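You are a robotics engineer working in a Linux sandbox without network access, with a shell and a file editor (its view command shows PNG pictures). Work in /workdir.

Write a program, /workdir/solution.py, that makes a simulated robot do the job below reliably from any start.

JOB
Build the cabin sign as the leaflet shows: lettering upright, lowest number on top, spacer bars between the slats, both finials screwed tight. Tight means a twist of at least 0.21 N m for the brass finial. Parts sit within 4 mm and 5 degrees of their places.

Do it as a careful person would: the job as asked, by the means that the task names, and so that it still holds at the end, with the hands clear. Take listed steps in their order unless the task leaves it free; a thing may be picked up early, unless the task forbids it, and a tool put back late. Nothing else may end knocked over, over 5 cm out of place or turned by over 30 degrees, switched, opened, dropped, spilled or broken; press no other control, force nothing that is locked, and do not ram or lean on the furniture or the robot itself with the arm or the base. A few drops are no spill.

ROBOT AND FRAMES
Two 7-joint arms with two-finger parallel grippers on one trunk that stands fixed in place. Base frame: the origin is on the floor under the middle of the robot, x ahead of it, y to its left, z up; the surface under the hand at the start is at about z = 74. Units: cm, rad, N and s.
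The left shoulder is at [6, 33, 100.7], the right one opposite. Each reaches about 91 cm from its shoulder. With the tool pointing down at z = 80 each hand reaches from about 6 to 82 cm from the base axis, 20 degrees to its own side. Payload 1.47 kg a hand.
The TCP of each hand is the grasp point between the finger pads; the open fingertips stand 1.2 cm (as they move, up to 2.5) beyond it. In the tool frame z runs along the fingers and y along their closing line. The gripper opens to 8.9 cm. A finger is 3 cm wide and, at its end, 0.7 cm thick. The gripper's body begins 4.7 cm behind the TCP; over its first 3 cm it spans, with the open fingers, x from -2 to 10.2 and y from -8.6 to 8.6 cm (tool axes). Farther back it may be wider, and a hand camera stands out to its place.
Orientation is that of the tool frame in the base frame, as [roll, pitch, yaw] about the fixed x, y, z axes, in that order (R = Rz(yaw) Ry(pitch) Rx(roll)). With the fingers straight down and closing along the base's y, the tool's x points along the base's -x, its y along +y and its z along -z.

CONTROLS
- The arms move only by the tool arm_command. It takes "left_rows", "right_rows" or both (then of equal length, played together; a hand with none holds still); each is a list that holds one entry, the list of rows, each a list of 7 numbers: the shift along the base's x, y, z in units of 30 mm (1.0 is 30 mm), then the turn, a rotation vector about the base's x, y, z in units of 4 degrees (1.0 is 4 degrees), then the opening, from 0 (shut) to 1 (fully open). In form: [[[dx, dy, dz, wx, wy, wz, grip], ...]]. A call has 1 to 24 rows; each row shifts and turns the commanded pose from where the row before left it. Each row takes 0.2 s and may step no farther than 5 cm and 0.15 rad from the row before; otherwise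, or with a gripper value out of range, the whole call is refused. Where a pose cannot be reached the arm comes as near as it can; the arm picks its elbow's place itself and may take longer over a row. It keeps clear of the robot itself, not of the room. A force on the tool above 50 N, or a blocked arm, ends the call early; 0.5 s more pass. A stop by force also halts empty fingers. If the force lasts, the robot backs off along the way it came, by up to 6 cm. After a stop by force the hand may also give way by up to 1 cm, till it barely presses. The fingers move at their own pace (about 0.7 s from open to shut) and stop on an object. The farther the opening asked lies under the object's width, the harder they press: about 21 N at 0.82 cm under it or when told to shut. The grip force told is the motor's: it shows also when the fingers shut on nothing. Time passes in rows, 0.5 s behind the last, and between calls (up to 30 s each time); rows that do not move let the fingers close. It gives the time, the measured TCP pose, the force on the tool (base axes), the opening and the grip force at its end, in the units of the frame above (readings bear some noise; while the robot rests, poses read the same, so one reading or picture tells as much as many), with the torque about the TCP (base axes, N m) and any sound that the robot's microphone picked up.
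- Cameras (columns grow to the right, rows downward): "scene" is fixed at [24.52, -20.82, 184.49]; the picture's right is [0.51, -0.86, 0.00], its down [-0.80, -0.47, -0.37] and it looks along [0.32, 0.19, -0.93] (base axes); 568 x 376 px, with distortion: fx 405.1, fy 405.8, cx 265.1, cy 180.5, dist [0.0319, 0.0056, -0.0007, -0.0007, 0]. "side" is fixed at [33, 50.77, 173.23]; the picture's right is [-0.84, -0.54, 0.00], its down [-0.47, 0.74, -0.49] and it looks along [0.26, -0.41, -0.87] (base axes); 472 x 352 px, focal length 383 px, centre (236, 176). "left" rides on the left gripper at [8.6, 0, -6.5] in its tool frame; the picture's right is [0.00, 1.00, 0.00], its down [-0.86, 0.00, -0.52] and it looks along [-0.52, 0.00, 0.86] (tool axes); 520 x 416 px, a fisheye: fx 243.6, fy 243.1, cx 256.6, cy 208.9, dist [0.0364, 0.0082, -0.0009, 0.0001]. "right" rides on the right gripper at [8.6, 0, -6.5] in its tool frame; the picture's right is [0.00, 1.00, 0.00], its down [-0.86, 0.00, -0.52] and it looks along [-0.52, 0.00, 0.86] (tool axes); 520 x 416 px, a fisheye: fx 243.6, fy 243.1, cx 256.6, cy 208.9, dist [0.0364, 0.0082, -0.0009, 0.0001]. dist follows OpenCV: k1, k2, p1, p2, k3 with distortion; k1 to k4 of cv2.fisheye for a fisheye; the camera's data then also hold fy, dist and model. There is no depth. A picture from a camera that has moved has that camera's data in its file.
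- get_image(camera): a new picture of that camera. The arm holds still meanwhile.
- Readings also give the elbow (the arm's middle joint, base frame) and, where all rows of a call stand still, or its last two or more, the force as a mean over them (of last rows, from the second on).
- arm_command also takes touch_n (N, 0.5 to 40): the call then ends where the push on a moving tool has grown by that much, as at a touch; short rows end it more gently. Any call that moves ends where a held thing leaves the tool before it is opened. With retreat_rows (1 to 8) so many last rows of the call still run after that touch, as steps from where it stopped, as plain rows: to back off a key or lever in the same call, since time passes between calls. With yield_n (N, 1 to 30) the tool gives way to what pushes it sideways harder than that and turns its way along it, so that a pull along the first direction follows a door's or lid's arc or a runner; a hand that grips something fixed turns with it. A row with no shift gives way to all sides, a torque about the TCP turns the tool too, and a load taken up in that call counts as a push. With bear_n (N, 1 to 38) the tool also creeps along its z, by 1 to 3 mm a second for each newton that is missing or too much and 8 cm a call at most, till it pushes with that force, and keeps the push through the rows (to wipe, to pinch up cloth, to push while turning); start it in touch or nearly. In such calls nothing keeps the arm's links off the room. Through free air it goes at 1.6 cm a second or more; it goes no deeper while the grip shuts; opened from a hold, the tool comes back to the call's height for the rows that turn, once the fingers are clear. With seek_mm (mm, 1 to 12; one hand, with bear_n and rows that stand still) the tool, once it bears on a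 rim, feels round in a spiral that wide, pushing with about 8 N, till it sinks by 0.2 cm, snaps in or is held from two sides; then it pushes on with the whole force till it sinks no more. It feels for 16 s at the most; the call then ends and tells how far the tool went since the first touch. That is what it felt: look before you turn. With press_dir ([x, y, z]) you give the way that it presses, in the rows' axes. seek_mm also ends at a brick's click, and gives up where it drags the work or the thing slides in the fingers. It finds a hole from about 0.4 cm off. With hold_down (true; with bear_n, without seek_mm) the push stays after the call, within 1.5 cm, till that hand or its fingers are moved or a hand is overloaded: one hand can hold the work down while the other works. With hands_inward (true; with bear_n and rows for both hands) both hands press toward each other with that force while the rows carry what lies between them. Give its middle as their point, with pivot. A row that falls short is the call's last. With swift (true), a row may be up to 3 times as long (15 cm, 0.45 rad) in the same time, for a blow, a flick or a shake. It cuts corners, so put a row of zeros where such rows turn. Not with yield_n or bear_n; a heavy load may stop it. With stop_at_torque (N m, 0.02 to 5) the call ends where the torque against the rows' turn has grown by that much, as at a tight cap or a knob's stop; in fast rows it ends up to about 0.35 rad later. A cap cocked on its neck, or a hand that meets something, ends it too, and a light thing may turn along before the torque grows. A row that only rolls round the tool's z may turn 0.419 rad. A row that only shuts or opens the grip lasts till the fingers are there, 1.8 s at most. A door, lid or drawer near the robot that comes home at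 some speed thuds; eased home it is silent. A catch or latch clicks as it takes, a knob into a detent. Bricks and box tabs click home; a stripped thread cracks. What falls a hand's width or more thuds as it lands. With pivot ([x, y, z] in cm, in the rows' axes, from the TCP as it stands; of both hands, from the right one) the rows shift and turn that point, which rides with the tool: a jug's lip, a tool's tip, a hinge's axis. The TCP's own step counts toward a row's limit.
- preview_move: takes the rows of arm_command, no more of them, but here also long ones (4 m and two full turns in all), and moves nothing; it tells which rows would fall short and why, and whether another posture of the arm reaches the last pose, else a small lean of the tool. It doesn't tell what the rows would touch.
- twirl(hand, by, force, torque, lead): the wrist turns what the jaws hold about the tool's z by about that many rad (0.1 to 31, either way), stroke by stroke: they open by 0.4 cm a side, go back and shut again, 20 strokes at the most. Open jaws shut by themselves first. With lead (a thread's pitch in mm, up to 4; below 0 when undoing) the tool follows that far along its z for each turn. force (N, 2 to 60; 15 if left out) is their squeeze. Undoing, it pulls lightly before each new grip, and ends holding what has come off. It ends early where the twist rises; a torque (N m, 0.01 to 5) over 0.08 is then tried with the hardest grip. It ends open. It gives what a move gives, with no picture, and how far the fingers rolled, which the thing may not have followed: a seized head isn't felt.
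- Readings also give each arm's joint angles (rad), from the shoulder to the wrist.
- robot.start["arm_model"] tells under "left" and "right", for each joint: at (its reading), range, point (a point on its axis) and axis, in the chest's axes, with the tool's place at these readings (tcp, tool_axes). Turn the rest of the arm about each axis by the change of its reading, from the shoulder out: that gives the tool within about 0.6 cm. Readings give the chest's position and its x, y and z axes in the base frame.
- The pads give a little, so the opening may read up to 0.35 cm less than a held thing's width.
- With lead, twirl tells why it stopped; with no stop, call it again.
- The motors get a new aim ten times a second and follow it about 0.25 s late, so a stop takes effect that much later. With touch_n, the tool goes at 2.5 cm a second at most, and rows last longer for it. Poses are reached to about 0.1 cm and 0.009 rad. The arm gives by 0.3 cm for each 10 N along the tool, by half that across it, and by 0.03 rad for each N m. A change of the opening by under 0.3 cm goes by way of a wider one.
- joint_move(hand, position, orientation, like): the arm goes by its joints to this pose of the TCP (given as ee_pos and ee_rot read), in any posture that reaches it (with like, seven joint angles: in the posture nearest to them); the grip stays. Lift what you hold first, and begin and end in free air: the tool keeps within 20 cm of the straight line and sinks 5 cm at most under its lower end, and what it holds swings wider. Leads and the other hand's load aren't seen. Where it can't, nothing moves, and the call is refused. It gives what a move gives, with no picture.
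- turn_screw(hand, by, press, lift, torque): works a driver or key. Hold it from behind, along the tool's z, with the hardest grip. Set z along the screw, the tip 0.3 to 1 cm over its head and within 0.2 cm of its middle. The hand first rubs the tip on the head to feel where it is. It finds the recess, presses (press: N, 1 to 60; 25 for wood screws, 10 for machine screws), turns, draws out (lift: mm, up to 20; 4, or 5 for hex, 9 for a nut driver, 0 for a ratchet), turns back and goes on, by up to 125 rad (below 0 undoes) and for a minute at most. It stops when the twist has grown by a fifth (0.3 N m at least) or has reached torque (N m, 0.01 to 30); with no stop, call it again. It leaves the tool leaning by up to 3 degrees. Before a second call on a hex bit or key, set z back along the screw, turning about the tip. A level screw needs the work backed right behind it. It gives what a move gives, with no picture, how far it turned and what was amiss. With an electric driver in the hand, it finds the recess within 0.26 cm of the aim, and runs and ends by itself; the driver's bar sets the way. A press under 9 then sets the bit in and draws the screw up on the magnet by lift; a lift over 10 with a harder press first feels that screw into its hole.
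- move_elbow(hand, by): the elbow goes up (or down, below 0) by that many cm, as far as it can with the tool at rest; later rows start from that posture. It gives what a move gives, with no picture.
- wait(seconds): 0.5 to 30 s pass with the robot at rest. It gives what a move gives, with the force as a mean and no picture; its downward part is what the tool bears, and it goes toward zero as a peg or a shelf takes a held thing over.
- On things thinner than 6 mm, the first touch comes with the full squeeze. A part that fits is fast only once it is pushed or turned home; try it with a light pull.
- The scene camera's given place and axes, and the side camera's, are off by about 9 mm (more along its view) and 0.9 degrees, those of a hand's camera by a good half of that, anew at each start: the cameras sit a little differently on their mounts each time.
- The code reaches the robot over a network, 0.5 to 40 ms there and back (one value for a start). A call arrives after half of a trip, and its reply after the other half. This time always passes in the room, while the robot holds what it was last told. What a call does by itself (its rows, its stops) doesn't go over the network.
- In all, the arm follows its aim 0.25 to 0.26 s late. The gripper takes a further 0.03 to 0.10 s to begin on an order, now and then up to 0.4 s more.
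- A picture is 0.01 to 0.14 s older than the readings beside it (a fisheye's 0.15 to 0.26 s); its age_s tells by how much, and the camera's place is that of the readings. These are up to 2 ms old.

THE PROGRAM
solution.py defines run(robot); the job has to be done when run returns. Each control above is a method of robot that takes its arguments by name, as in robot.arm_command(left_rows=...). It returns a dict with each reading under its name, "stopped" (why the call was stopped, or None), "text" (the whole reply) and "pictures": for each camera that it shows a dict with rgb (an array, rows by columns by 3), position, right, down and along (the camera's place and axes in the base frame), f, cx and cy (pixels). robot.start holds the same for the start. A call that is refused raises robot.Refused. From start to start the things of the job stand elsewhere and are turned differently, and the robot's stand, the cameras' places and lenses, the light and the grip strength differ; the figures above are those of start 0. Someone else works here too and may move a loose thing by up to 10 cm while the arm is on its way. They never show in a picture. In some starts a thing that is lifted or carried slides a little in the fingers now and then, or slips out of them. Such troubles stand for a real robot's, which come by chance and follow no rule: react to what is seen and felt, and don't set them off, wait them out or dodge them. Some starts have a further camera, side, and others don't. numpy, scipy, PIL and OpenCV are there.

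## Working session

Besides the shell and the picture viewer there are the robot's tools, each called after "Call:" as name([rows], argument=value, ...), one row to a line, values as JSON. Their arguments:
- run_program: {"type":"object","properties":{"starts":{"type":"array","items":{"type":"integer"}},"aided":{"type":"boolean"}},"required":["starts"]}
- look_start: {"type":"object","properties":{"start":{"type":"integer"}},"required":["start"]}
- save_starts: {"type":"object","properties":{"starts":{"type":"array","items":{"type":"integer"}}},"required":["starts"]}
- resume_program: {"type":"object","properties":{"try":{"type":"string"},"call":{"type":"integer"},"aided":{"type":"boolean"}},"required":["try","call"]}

Start 0 reads:
clock: 0.0
left_ee_pos: [42.5, 18.29, 104.86]
left_ee_rot: [3.141, 0.0, -3.141]
left_contact_force: [0.0, 0.1, -0.9]
left_moment: [0.0, -0.01, -0.01]
left_finger_gap: 8.86
left_grasp_force: 0.1
left_joint angles: [0.682, -0.302, -0.258, 2.105, -0.079, 1.33, -2.688]
left_elbow: [3.87, 36.38, 130.39]
right_ee_pos: [44.46, -12.78, 99.16]
right_ee_rot: [-3.142, 0.0, -3.141]
right_contact_force: [-0.1, -1.0, 0.9]
right_moment: [-0.02, 0.02, 0.01]
right_finger_gap: 8.89
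right_grasp_force: 0.1
right_joint angles: [0.728, -0.134, -0.232, 2.114, -0.033, 1.159, -2.63]
right_elbow: [7.56, -33.19, 130.46]
chest position: [0.01, -0.02, 100.69]
chest axes: [[1.0, 0.0, 0.0], [0.0, 1.0, 0.0], [0.0, 0.0, 1.0]]
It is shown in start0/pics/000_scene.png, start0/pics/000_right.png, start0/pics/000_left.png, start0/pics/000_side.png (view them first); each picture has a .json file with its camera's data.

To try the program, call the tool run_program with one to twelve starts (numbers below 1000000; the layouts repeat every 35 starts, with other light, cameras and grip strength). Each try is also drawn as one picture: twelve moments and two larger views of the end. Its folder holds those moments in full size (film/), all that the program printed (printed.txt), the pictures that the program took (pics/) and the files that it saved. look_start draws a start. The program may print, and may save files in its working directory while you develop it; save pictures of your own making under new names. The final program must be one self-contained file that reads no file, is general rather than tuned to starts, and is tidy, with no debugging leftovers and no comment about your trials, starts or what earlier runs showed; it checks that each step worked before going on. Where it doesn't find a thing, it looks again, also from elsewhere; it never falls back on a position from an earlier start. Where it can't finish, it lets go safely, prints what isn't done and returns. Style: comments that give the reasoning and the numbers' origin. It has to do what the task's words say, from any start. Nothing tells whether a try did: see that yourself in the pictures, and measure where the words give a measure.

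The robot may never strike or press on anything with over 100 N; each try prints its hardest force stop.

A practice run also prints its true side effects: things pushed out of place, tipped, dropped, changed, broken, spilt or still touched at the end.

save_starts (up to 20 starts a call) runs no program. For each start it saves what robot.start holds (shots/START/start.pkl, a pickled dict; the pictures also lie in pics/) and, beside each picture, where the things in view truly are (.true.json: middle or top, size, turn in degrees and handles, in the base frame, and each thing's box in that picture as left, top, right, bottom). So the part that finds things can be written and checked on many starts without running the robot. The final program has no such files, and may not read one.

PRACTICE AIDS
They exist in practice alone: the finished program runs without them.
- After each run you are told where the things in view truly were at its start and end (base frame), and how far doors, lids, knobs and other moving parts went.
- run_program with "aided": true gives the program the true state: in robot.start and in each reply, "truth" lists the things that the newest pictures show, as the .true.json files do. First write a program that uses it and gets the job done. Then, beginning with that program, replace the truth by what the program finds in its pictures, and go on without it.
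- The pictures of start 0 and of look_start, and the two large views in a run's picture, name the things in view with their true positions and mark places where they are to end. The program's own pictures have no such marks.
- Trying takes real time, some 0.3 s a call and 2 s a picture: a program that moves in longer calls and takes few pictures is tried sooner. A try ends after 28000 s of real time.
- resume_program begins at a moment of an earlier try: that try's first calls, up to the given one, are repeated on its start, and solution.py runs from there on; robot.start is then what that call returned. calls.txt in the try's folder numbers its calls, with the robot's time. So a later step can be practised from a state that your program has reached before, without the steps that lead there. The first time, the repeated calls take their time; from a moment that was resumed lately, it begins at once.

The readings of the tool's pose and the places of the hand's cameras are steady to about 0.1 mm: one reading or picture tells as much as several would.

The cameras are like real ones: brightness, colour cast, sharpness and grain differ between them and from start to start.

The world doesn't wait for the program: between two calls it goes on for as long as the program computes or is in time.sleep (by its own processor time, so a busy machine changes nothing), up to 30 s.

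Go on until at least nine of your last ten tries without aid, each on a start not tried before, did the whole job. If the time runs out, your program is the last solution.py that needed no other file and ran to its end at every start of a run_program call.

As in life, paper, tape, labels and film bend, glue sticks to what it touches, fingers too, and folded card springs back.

```bash
cd /workdir; ls -laR . | head -50; cat start0/pics/*.json; nproc; free -g; python3 -c "import cv2, scipy, numpy; print(cv2.__version__, scipy.__version__, numpy.__version__)"
```

```text
.:
total 16
drwxr-xr-x  4 agent agent 4096 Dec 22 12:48 .
drwxr-xr-x 22 root  root  4096 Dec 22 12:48 ..
drwxr-xr-x  2 agent agent 4096 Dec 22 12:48 pics
drwxr-xr-x  3 agent agent 4096 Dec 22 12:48 start0

./pics:
total 8
drwxr-xr-x 2 agent agent 4096 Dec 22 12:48 .
drwxr-xr-x 4 agent agent 4096 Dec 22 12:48 ..

./start0:
total 12
drwxr-xr-x 3 agent agent 4096 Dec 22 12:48 .
drwxr-xr-x 4 agent agent 4096 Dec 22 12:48 ..
drwxr-xr-x 2 agent agent 4096 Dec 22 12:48 pics

./start0/pics:
total 1156
drwxr-xr-x 2 agent agent   4096 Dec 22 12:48 .
drwxr-xr-x 3 agent agent   4096 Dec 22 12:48 ..
-rw-r--r-- 1 agent agent    265 Jan  1  1970 000_left.json
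-rw-r--r-- 1 agent agent 289331 Jan  1  1970 000_left.png
-rw-r--r-- 1 agent agent    265 Jan  1  1970 000_right.json
-rw-r--r-- 1 agent agent 291140 Jan  1  1970 000_right.png
-rw-r--r-- 1 agent agent    276 Jan  1  1970 000_scene.json
-rw-r--r-- 1 agent agent 302985 Jan  1  1970 000_scene.png
-rw-r--r-- 1 agent agent    195 Jan  1  1970 000_side.json
-rw-r--r-- 1 agent agent 267229 Jan  1  1970 000_side.png
{"position": [33.91, 18.3, 111.32], "right": [0.001, 1.0, -0.0004], "down": [0.856, -0.0006, 0.517], "along": [0.517, -0.0009, -0.856], "f": 243.6, "cx": 256.6, "cy": 208.9, "fy": 243.1, "dist": [0.0364, 0.0082, -0.0009, 0.0001], "model": "fisheye", "age_s": 0.245}{"position": [35.71, -12.83, 105.64], "right": [0.001, 1.0, -0.0006], "down": [0.856, -0.0006, 0.517], "along": [0.517, -0.001, -0.856], "f": 243.6, "cx": 256.6, "cy": 208.9, "fy": 243.1, "dist": [0.0364, 0.0082, -0.0009, 0.0001], "model": "fisheye", "age_s": 0.18}{"position": [24.52, -20.82, 184.49], "right": [0.5056, -0.8627, 0.0], "down": [-0.7999, -0.4688, -0.3746], "along": [0.3232, 0.1894, -0.9272], "f": 405.1, "cx": 265.1, "cy": 180.5, "fy": 405.8, "dist": [0.0319, 0.0056, -0.0007, -0.0007, 0], "model": "radial", "age_s": 0.115}{"position": [33.0, 50.77, 173.23], "right": [-0.8442, -0.536, 0.0], "down": [-0.4674, 0.7361, -0.4897], "along": [0.2625, -0.4134, -0.8719], "f": 383.2, "cx": 236.0, "cy": 176.0, "age_s": 0.094}2
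               total        used        free      shared  buff/cache   available
Mem:               3           0           3           0           0           3
Swap:              0           0           0
4.12.0 1.16.1 2.3.5
```

View /workdir/start0/pics/000_scene.png

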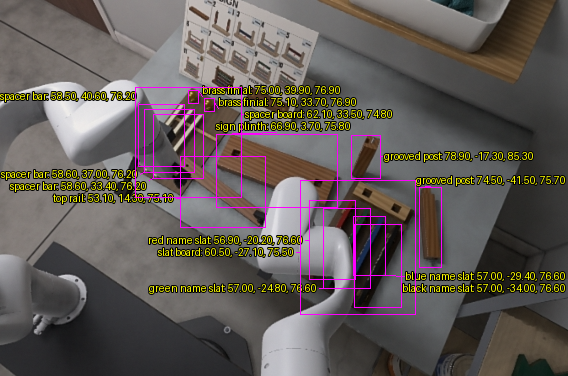

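View /workdir/start0/pics/000_right.png

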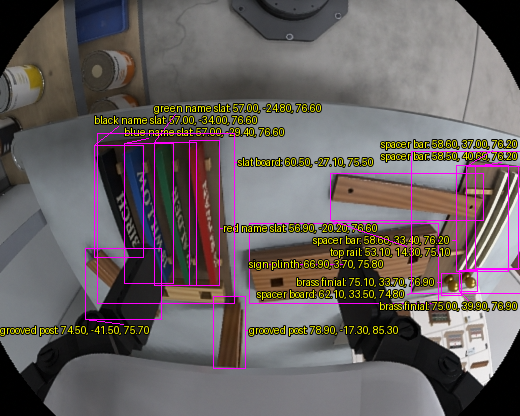

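View /workdir/start0/pics/000_left.png

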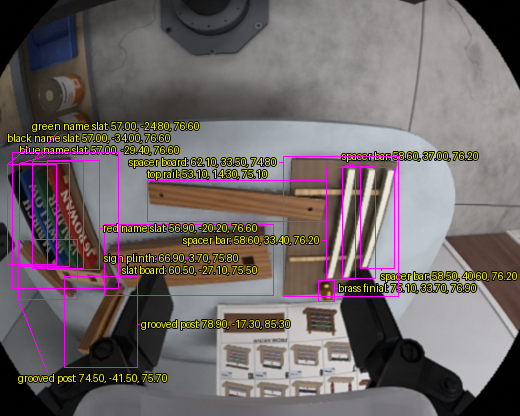

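View /workdir/start0/pics/000_side.png

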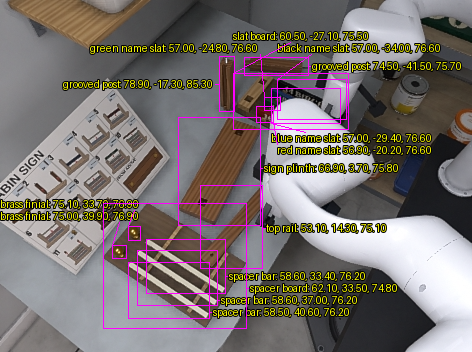

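Call:
save_starts(starts=[0,1,2,3,4,5,6,7,8,9,10,11,12,13,14,15,16,17,18,19])

```text
shots/0: start.pkl, pics/000_scene.true.json, pics/000_right.true.json, pics/000_left.true.json, pics/000_side.true.json
shots/1: start.pkl, pics/000_scene.true.json, pics/000_right.true.json, pics/000_left.true.json, pics/000_side.true.json
shots/2: start.pkl, pics/000_scene.true.json, pics/000_right.true.json, pics/000_left.true.json, pics/000_side.true.json
shots/3: start.pkl, pics/000_scene.true.json, pics/000_right.true.json, pics/000_left.true.json, pics/000_side.true.json
shots/4: start.pkl, pics/000_scene.true.json, pics/000_right.true.json, pics/000_left.true.json, pics/000_side.true.json
shots/5: start.pkl, pics/000_scene.true.json, pics/000_right.true.json, pics/000_left.true.json, pics/000_side.true.json
shots/6: start.pkl, pics/000_scene.true.json, pics/000_right.true.json, pics/000_left.true.json, pics/000_side.true.json
shots/7: start.pkl, pics/000_scene.true.json, pics/000_right.true.json, pics/000_left.true.json, pics/000_side.true.json
shots/8: start.pkl, pics/000_scene.true.json, pics/000_right.true.json, pics/000_left.true.json, pics/000_side.true.json
shots/9: start.pkl, pics/000_scene.true.json, pics/000_right.true.json, pics/000_left.true.json, pics/000_side.true.json
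shots/10: start.pkl, pics/000_scene.true.json, pics/000_right.true.json, pics/000_left.true.json, pics/000_side.true.json
shots/11: start.pkl, pics/000_scene.true.json, pics/000_right.true.json, pics/000_left.true.json, pics/000_side.true.json
shots/12: start.pkl, pics/000_scene.true.json, pics/000_right.true.json, pics/000_left.true.json, pics/000_side.true.json
shots/13: start.pkl, pics/000_scene.true.json, pics/000_right.true.json, pics/000_left.true.json, pics/000_side.true.json
shots/14: start.pkl, pics/000_scene.true.json, pics/000_right.true.json, pics/000_left.true.json, pics/000_side.true.json
shots/15: start.pkl, pics/000_scene.true.json, pics/000_right.true.json, pics/000_left.true.json, pics/000_side.true.json
shots/16: start.pkl, pics/000_scene.true.json, pics/000_right.true.json, pics/000_left.true.json, pics/000_side.true.json
shots/17: start.pkl, pics/000_scene.true.json, pics/000_right.true.json, pics/000_left.true.json, pics/000_side.true.json
shots/18: start.pkl, pics/000_scene.true.json, pics/000_right.true.json, pics/000_left.true.json, pics/000_side.true.json
shots/19: start.pkl, pics/000_scene.true.json, pics/000_right.true.json, pics/000_left.true.json, pics/000_side.true.json
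```

Call:
save_starts(starts=[20,21,22,23,24,25,26,27,28,29,30,31,32,33,34])

```text
shots/20: start.pkl, pics/000_scene.true.json, pics/000_right.true.json, pics/000_left.true.json, pics/000_side.true.json
shots/21: start.pkl, pics/000_scene.true.json, pics/000_right.true.json, pics/000_left.true.json, pics/000_side.true.json
shots/22: start.pkl, pics/000_scene.true.json, pics/000_right.true.json, pics/000_left.true.json, pics/000_side.true.json
shots/23: start.pkl, pics/000_scene.true.json, pics/000_right.true.json, pics/000_left.true.json, pics/000_side.true.json
shots/24: start.pkl, pics/000_scene.true.json, pics/000_right.true.json, pics/000_left.true.json, pics/000_side.true.json
shots/25: start.pkl, pics/000_scene.true.json, pics/000_right.true.json, pics/000_left.true.json, pics/000_side.true.json
shots/26: start.pkl, pics/000_scene.true.json, pics/000_right.true.json, pics/000_left.true.json, pics/000_side.true.json
shots/27: start.pkl, pics/000_scene.true.json, pics/000_right.true.json, pics/000_left.true.json, pics/000_side.true.json
shots/28: start.pkl, pics/000_scene.true.json, pics/000_right.true.json, pics/000_left.true.json, pics/000_side.true.json
shots/29: start.pkl, pics/000_scene.true.json, pics/000_right.true.json, pics/000_left.true.json, pics/000_side.true.json
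shots/30: start.pkl, pics/000_scene.true.json, pics/000_right.true.json, pics/000_left.true.json, pics/000_side.true.json
shots/31: start.pkl, pics/000_scene.true.json, pics/000_right.true.json, pics/000_left.true.json, pics/000_side.true.json
shots/32: start.pkl, pics/000_scene.true.json, pics/000_right.true.json, pics/000_left.true.json, pics/000_side.true.json
shots/33: start.pkl, pics/000_scene.true.json, pics/000_right.true.json, pics/000_left.true.json, pics/000_side.true.json
shots/34: start.pkl, pics/000_scene.true.json, pics/000_right.true.json, pics/000_left.true.json, pics/000_side.true.json
```

```bash
cd /workdir; ls shots/0/pics; cat shots/0/pics/000_scene.true.json; python3 -c "
import pickle
d=pickle.load(open('shots/0/start.pkl','rb'))
for k,v in d.items():
    if k!='pictures': print(k, v)
print(d['pictures']['left'].keys())
"
```

```text
000_left.json
000_left.png
000_left.true.json
000_right.json
000_right.png
000_right.true.json
000_scene.json
000_scene.png
000_scene.true.json
000_side.json
000_side.png
000_side.true.json
{"time_s": 0.0, "things": [{"name": "sign plinth", "centre": [66.9, 3.7, 75.8], "size": [34.0, 11.0, 3.6], "yaw": -80.0, "tilt": 0, "foot_top_z": [74.0, 77.6], "box": [216, 134, 337, 207]}, {"name": "grooved post", "centre": [78.9, -17.3, 85.3], "size": [3.4, 3.4, 22.6], "yaw": 101.0, "tilt": 0, "foot_top_z": [74.0, 96.6], "box": [351, 135, 380, 178]}, {"name": "grooved post", "centre": [74.5, -41.5, 75.7], "size": [3.4, 3.4, 22.6], "yaw": -62.0, "tilt": 90, "foot_top_z": [74.0, 77.4], "box": [419, 187, 441, 267]}, {"name": "blue name slat", "centre": [57.0, -29.4, 76.6], "size": [24.3, 1.2, 3.6], "yaw": -180.0, "tilt": 0, "foot_top_z": [74.8, 78.4], "box": [353, 216, 385, 275]}, {"name": "spacer bar", "centre": [58.5, 40.6, 76.2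], "size": [24.3, 1.2, 1.2], "yaw": -179.0, "tilt": 0, "foot_top_z": [75.6, 76.8], "box": [138, 104, 184, 166]}, {"name": "red name slat", "centre": [56.9, -20.2, 76.6], "size": [24.3, 1.2, 3.6], "yaw": -180.0, "tilt": 0, "foot_top_z": [74.8, 78.4], "box": [309, 200, 355, 279]}, {"name": "spacer bar", "centre": [58.6, 37.0, 76.2], "size": [24.3, 1.2, 1.2], "yaw": -179.0, "tilt": 0, "foot_top_z": [75.6, 76.8], "box": [144, 109, 194, 172]}, {"name": "black name slat", "centre": [57.0, -34.0, 76.6], "size": [24.3, 1.2, 3.6], "yaw": -180.0, "tilt": 0, "foot_top_z": [74.8, 78.4], "box": [354, 224, 401, 307]}, {"name": "spacer bar", "centre": [58.6, 33.4, 76.2], "size": [24.3, 1.2, 1.2], "yaw": -179.0, "tilt": 0, "foot_top_z": [75.6, 76.8], "box": [153, 114, 203, 178]}, {"name": "green name slat", "centre": [57.0, -24.8, 76.6], "size": [24.3, 1.2, 3.6], "yaw": -180.0, "tilt": 0, "foot_top_z": [74.8, 78.4], "box": [323, 208, 370, 288]}, {"name": "top rail", "centre": [53.1, 14.3, 75.1], "size": [31.0, 4.2, 1.2], "yaw": 85.0, "tilt": 2, "foot_top_z": [74.0, 76.2], "box": [180, 156, 265, 227]}, {"name": "brass finial", "centre": [75.0, 39.9, 76.9], "size": [2.9, 2.9, 4.2], "yaw": 91.0, "tilt": 0, "foot_top_z": [74.8, 79.0], "box": [188, 90, 198, 103]}, {"name": "brass finial", "centre": [75.1, 33.7, 76.9], "size": [2.9, 2.9, 4.2], "yaw": 91.0, "tilt": 0, "foot_top_z": [74.8, 79.0], "box": [204, 98, 214, 111]}, {"name": "slat board", "centre": [60.5, -27.1, 75.5], "size": [19.0, 33.0, 3.0], "yaw": -90.0, "tilt": 0, "foot_top_z": [74.0, 77.0], "box": [300, 180, 415, 314]}, {"name": "spacer board", "centre": [62.1, 33.5, 74.8], "size": [19.0, 33.0, 1.6], "yaw": -89.0, "tilt": 0, "foot_top_z": [74.0, 75.6], "box": [135, 87, 241, 197]}]}stopped None
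text clock: 0.0
left_ee_pos: [42.5, 18.29, 104.86]
left_ee_rot: [3.141, 0.0, -3.141]
left_contact_force: [0.0, 0.1, -0.9]
left_moment: [0.0, -0.01, -0.01]
left_finger_gap: 8.86
left_grasp_force: 0.1
left_joint angles: [0.682, -0.302, -0.258, 2.105, -0.079, 1.33, -2.688]
left_elbow: [3.87, 36.38, 130.39]
right_ee_pos: [44.46, -12.78, 99.16]
right_ee_rot: [-3.142, 0.0, -3.141]
right_contact_force: [-0.1, -1.0, 0.9]
right_moment: [-0.02, 0.02, 0.01]
right_finger_gap: 8.89
right_grasp_force: 0.1
right_joint angles: [0.728, -0.134, -0.232, 2.114, -0.033, 1.159, -2.63]
right_elbow: [7.56, -33.19, 130.46]
chest position: [0.01, -0.02, 100.69]
chest axes: [[1.0, 0.0, 0.0], [0.0, 1.0, 0.0], [0.0, 0.0, 1.0]]
clock 0.0
left_ee_pos [42.5, 18.29, 104.86]
left_ee_rot [3.141, 0.0, -3.141]
left_contact_force [0.0, 0.1, -0.9]
left_moment [0.0, -0.01, -0.01]
left_finger_gap 8.86
left_grasp_force 0.1
left_joint angles [0.682, -0.302, -0.258, 2.105, -0.079, 1.33, -2.688]
left_elbow [3.87, 36.38, 130.39]
right_ee_pos [44.46, -12.78, 99.16]
right_ee_rot [-3.142, 0.0, -3.141]
right_contact_force [-0.1, -1.0, 0.9]
right_moment [-0.02, 0.02, 0.01]
right_finger_gap 8.89
right_grasp_force 0.1
right_joint angles [0.728, -0.134, -0.232, 2.114, -0.033, 1.159, -2.63]
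right_elbow [7.56, -33.19, 130.46]
chest position [0.01, -0.02, 100.69]
chest axes [[1.0, 0.0, 0.0], [0.0, 1.0, 0.0], [0.0, 0.0, 1.0]]
arm_model {'left': {'at': [0.68312, -0.30142, -0.25918, 2.10399, -0.07837, 1.33012, -2.68763], 'range': [[-3.05433, 3.05433], [-2.02458, 2.05949], [-3.05433, 3.05433], [-0.05236, 3.15905], [-3.05433, 3.05433], [-1.65806, 3.10669], [-3.05433, 3.05433]], 'point': [[6.0, 33.0, 0.0], [6.0, 33.0, 0.0], [-0.75, 38.49, 27.98], [3.86, 36.47, 29.49], [35.68, 21.63, 28.83], [35.68, 21.63, 28.83], [42.51, 18.3, 19.13]], 'axis': [[0.0, 0.0, -1.0], [0.6312, 0.7756, 0.0], [0.2302, -0.1874, -0.9549], [0.4203, 0.9042, -0.0761], [-0.8729, 0.4258, 0.2383], [0.4384, 0.8988, 0.0], [0.0, 0.0, 1.0]], 'slides': [False, False, False, False, False, False, False], 'tcp': [42.51, 18.3, 4.15], 'tool_axes': [[-1.0, -0.0001, 0.0], [-0.0001, 1.0, 0.0], [0.0, 0.0, -1.0]]}, 'right': {'at': [0.72763, -0.13509, -0.23178, 2.11412, -0.03403, 1.15907, -2.63021], 'range': [[-3.05433, 3.05433], [-2.02458, 2.05949], [-3.05433, 3.05433], [-0.05236, 3.15905], [-3.05433, 3.05433], [-1.65806, 3.10669], [-3.05433, 3.05433]], 'point': [[6.0, -33.0, 0.0], [6.0, -33.0, 0.0], [3.05, -35.62, 29.03], [7.64, -33.16, 29.72], [37.84, -16.51, 23.12], [37.84, -16.51, 23.12], [44.47, -12.79, 13.42]], 'axis': [[0.0, 0.0, 1.0], [-0.6651, 0.7468, 0.0], [-0.1006, -0.0896, 0.9909], [-0.4773, 0.8782, 0.0309], [0.7993, 0.4485, -0.4], [-0.4895, 0.872, -0.0002], [0.0003, -0.0001, -1.0]], 'slides': [False, False, False, False, False, False, False], 'tcp': [44.47, -12.79, -1.56], 'tool_axes': [[-1.0, -0.0001, -0.0003], [-0.0001, 1.0, -0.0001], [0.0003, -0.0001, -1.0]]}}
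dict_keys(['position', 'right', 'down', 'along', 'f', 'cx', 'cy', 'fy', 'dist', 'model', 'age_s', 'rgb'])
```

```bash
cd /workdir; mkdir -p dev tmp; cat > dev/mont.py <<'E'
import sys
from PIL import Image, ImageDraw
def mont(files,out,cols=3,scale=1.0,labels=None):
    ims=[Image.open(f).convert('RGB') if isinstance(f,str) else f for f in files]
    ims=[i.resize((int(i.width*scale),int(i.height*scale)),Image.LANCZOS) for i in ims]
    w=max(i.width for i in ims);h=max(i.height for i in ims)
    rows=(len(ims)+cols-1)//cols
    M=Image.new('RGB',(w*cols,h*rows))
    for k,i in enumerate(ims):
        M.paste(i,((k%cols)*w,(k//cols)*h))
        l=labels[k] if labels else (files[k][-40:] if isinstance(files[k],str) else str(k))
        ImageDraw.Draw(M).text(((k%cols)*w+3,(k//cols)*h+3),l,fill=(255,255,0))
    M.save(out)
if __name__=='__main__':
    mont(sys.argv[4:],sys.argv[1],int(sys.argv[2]),float(sys.argv[3]))
E
python3 dev/mont.py tmp/a.png 3 1.1 shots/{0,1,2,3,4,5,6,7,8,9,10,11}/pics/000_scene.png
python3 dev/mont.py tmp/b.png 1 3.5 shots/0/pics/000_side.png
cat > dev/truth.py <<'E'
import json,glob
def things(s):
    out={}
    for f in glob.glob(f'/workdir/shots/{s}/pics/*.true.json'):
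        for t in json.load(open(f))['things']:
            out[(t['name'],tuple(t['centre']) if 'centre' in t else None)]=t
    return sorted(out.values(),key=lambda t:t['name'])
if __name__=='__main__':
    import sys
    for s in sys.argv[1:]:
        print('--',s)
        for t in things(s):
            print('  ',*[v for k,v in t.items() if k!='box'])
E
python3 dev/truth.py 1 2 3 4 5
```

```text
-- 1
   black name slat [57.9, -44.3, 75.8] [24.3, 1.2, 3.6] -171.0 0 [74.0, 77.6]
   blue name slat [47.3, -35.0, 76.6] [24.3, 1.2, 3.6] -180.0 0 [74.8, 78.4]
   brass finial [62.8, 35.4, 76.9] [2.9, 2.9, 4.2] 91.0 0 [74.8, 79.0]
   brass finial [62.9, 29.2, 76.9] [2.9, 2.9, 4.2] 91.0 0 [74.8, 79.0]
   green name slat [47.3, -30.4, 76.6] [24.3, 1.2, 3.6] -180.0 0 [74.8, 78.4]
   grooved post [68.2, -12.9, 75.7] [3.4, 3.4, 22.6] -70.0 90 [74.0, 77.4]
   grooved post [72.9, -36.8, 75.8] [3.4, 3.4, 22.6] 26.0 90 [74.0, 77.6]
   red name slat [47.3, -25.8, 76.6] [24.3, 1.2, 3.6] -180.0 0 [74.8, 78.4]
   sign plinth [48.1, 5.2, 75.8] [34.0, 11.0, 3.6] -25.0 0 [74.0, 77.6]
   slat board [50.8, -32.7, 75.5] [19.0, 33.0, 3.0] -90.0 0 [74.0, 77.0]
   spacer bar [46.4, 35.0, 76.2] [24.3, 1.2, 1.2] -179.0 0 [75.6, 76.8]
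   spacer bar [46.3, 32.4, 76.2] [24.3, 1.2, 1.2] -179.0 0 [75.6, 76.8]
   spacer bar [46.4, 28.8, 76.2] [24.3, 1.2, 1.2] -179.0 0 [75.6, 76.8]
   spacer board [49.9, 28.9, 74.8] [19.0, 33.0, 1.6] -89.0 0 [74.0, 75.6]
   top rail [50.0, 23.1, 76.2] [31.0, 4.2, 1.2] -179.0 0 [75.6, 76.8]
-- 2
   black name slat [46.6, -33.0, 76.6] [24.3, 1.2, 3.6] 180.0 0 [74.8, 78.4]
   blue name slat [46.6, -28.4, 76.6] [24.3, 1.2, 3.6] 180.0 0 [74.8, 78.4]
   brass finial [65.3, 42.0, 76.9] [2.9, 2.9, 4.2] -143.0 0 [74.8, 79.0]
   brass finial [65.7, 33.9, 76.9] [2.9, 2.9, 4.2] 26.0 0 [74.8, 79.0]
   green name slat [46.6, -23.8, 76.6] [24.3, 1.2, 3.6] 180.0 0 [74.8, 78.4]
   grooved post [46.8, -43.1, 75.7] [3.4, 3.4, 22.6] 95.0 90 [74.0, 77.4]
   grooved post [70.6, -4.2, 75.7] [3.4, 3.4, 22.6] 61.0 90 [74.0, 77.4]
   red name slat [46.6, -19.2, 76.6] [24.3, 1.2, 3.6] 180.0 0 [74.8, 78.4]
   sign plinth [50.8, 5.5, 75.8] [34.0, 11.0, 3.6] 33.0 0 [74.0, 77.6]
   slat board [50.1, -26.1, 75.5] [19.0, 33.0, 3.0] -90.0 0 [74.0, 77.0]
   spacer bar [47.6, 40.8, 76.2] [24.3, 1.2, 1.2] -177.0 0 [75.6, 76.8]
   spacer bar [47.8, 37.2, 76.2] [24.3, 1.2, 1.2] -177.0 0 [75.6, 76.8]
   spacer bar [48.0, 33.6, 76.2] [24.3, 1.2, 1.2] -177.0 0 [75.6, 76.8]
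   spacer board [51.5, 33.8, 74.8] [19.0, 33.0, 1.6] -87.0 0 [74.0, 75.6]
   top rail [51.8, 28.0, 76.2] [31.0, 4.2, 1.2] -177.0 0 [75.6, 76.8]
-- 3
   black name slat [36.3, -44.0, 76.6] [24.3, 1.2, 3.6] -179.0 0 [74.8, 78.4]
   blue name slat [36.2, -39.4, 76.6] [24.3, 1.2, 3.6] -179.0 0 [74.8, 78.4]
   brass finial [55.2, 30.7, 76.9] [2.9, 2.9, 4.2] 119.0 0 [74.8, 79.0]
   brass finial [53.5, 24.2, 76.9] [2.9, 2.9, 4.2] 91.0 0 [74.8, 79.0]
   cabin sign leaflet [68.7, 24.8, 87.3] [42.0, 19.3, 26.5] -91.0 0 [74.0, 100.5]
   green name slat [36.1, -34.8, 76.6] [24.3, 1.2, 3.6] -179.0 0 [74.8, 78.4]
   grooved post [60.4, -32.1, 75.7] [3.4, 3.4, 22.6] 3.0 90 [74.0, 77.4]
   grooved post [56.3, -9.6, 75.7] [3.4, 3.4, 22.6] 86.0 90 [74.0, 77.4]
   red name slat [36.0, -30.2, 76.6] [24.3, 1.2, 3.6] -179.0 0 [74.8, 78.4]
   sign plinth [32.4, -6.9, 75.8] [34.0, 11.0, 3.6] -98.0 0 [74.0, 77.6]
   slat board [39.6, -37.0, 75.5] [19.0, 33.0, 3.0] -89.0 0 [74.0, 77.0]
   spacer bar [36.9, 31.2, 76.2] [24.3, 1.2, 1.2] -179.0 0 [75.6, 76.8]
   spacer bar [36.9, 27.6, 76.2] [24.3, 1.2, 1.2] -179.0 0 [75.6, 76.8]
   spacer bar [37.0, 24.0, 76.2] [24.3, 1.2, 1.2] -179.0 0 [75.6, 76.8]
   spacer board [40.5, 24.0, 74.8] [19.0, 33.0, 1.6] -89.0 0 [74.0, 75.6]
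   top rail [40.6, 18.2, 76.2] [31.0, 4.2, 1.2] -179.0 0 [75.6, 76.8]
-- 4
   black name slat [34.8, -32.2, 76.6] [24.3, 1.2, 3.6] 177.0 0 [74.8, 78.4]
   blue name slat [35.0, -27.6, 76.6] [24.3, 1.2, 3.6] 177.0 0 [74.8, 78.4]
   brass finial [54.5, 41.4, 76.9] [2.9, 2.9, 4.2] -46.0 0 [74.8, 79.0]
   brass finial [54.8, 33.9, 76.9] [2.9, 2.9, 4.2] 90.0 0 [74.8, 79.0]
   cabin sign leaflet [71.7, 32.8, 87.3] [42.0, 19.3, 26.5] -85.0 0 [74.0, 100.5]
   green name slat [35.2, -23.0, 76.6] [24.3, 1.2, 3.6] 177.0 0 [74.8, 78.4]
   grooved post [32.3, -12.9, 76.2] [3.4, 3.4, 22.6] -110.0 92 [73.9, 78.5]
   grooved post [63.3, -26.7, 75.7] [3.4, 3.4, 22.6] 9.0 90 [74.0, 77.4]
   red name slat [35.4, -18.4, 76.6] [24.3, 1.2, 3.6] 177.0 0 [74.8, 78.4]
   sign plinth [57.3, -6.2, 75.8] [34.0, 11.0, 3.6] -173.0 0 [74.0, 77.6]
   slat board [38.6, -25.4, 75.5] [19.0, 33.0, 3.0] -93.0 0 [74.0, 77.0]
   spacer bar [38.3, 41.1, 76.2] [24.3, 1.2, 1.2] -180.0 0 [75.6, 76.8]
   spacer bar [38.3, 37.5, 76.2] [24.3, 1.2, 1.2] -180.0 0 [75.6, 76.8]
   spacer bar [38.3, 33.9, 76.2] [24.3, 1.2, 1.2] -180.0 0 [75.6, 76.8]
   spacer board [41.8, 33.9, 74.8] [19.0, 33.0, 1.6] -90.0 0 [74.0, 75.6]
   top rail [41.8, 28.1, 76.2] [31.0, 4.2, 1.2] -180.0 0 [75.6, 76.8]
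-- 5
   black name slat [56.0, -29.3, 76.6] [24.3, 1.2, 3.6] 176.0 0 [74.8, 78.4]
   blue name slat [56.4, -24.8, 76.6] [24.3, 1.2, 3.6] 176.0 0 [74.8, 78.4]
   brass finial [73.8, 44.5, 76.9] [2.9, 2.9, 4.2] 90.0 0 [74.8, 79.0]
   brass finial [73.8, 38.3, 76.9] [2.9, 2.9, 4.2] 90.0 0 [74.8, 79.0]
   green name slat [56.7, -20.2, 76.6] [24.3, 1.2, 3.6] 176.0 0 [74.8, 78.4]
   grooved post [79.5, -23.4, 75.7] [3.4, 3.4, 22.6] 175.0 90 [74.0, 77.4]
   grooved post [66.5, -38.1, 75.7] [3.4, 3.4, 22.6] -74.0 90 [74.0, 77.4]
   red name slat [57.1, -15.6, 76.6] [24.3, 1.2, 3.6] 176.0 0 [74.8, 78.4]
   sign plinth [63.9, -1.7, 75.8] [34.0, 11.0, 3.6] 3.0 0 [74.0, 77.6]
   slat board [60.0, -22.7, 75.5] [19.0, 33.0, 3.0] -94.0 0 [74.0, 77.0]
   spacer bar [57.3, 45.5, 76.2] [24.3, 1.2, 1.2] -180.0 0 [75.6, 76.8]
   spacer bar [57.3, 41.9, 76.2] [24.3, 1.2, 1.2] -180.0 0 [75.6, 76.8]
   spacer bar [57.3, 38.3, 76.2] [24.3, 1.2, 1.2] -180.0 0 [75.6, 76.8]
   top rail [60.8, 32.5, 76.2] [31.0, 4.2, 1.2] -180.0 0 [75.6, 76.8]
```

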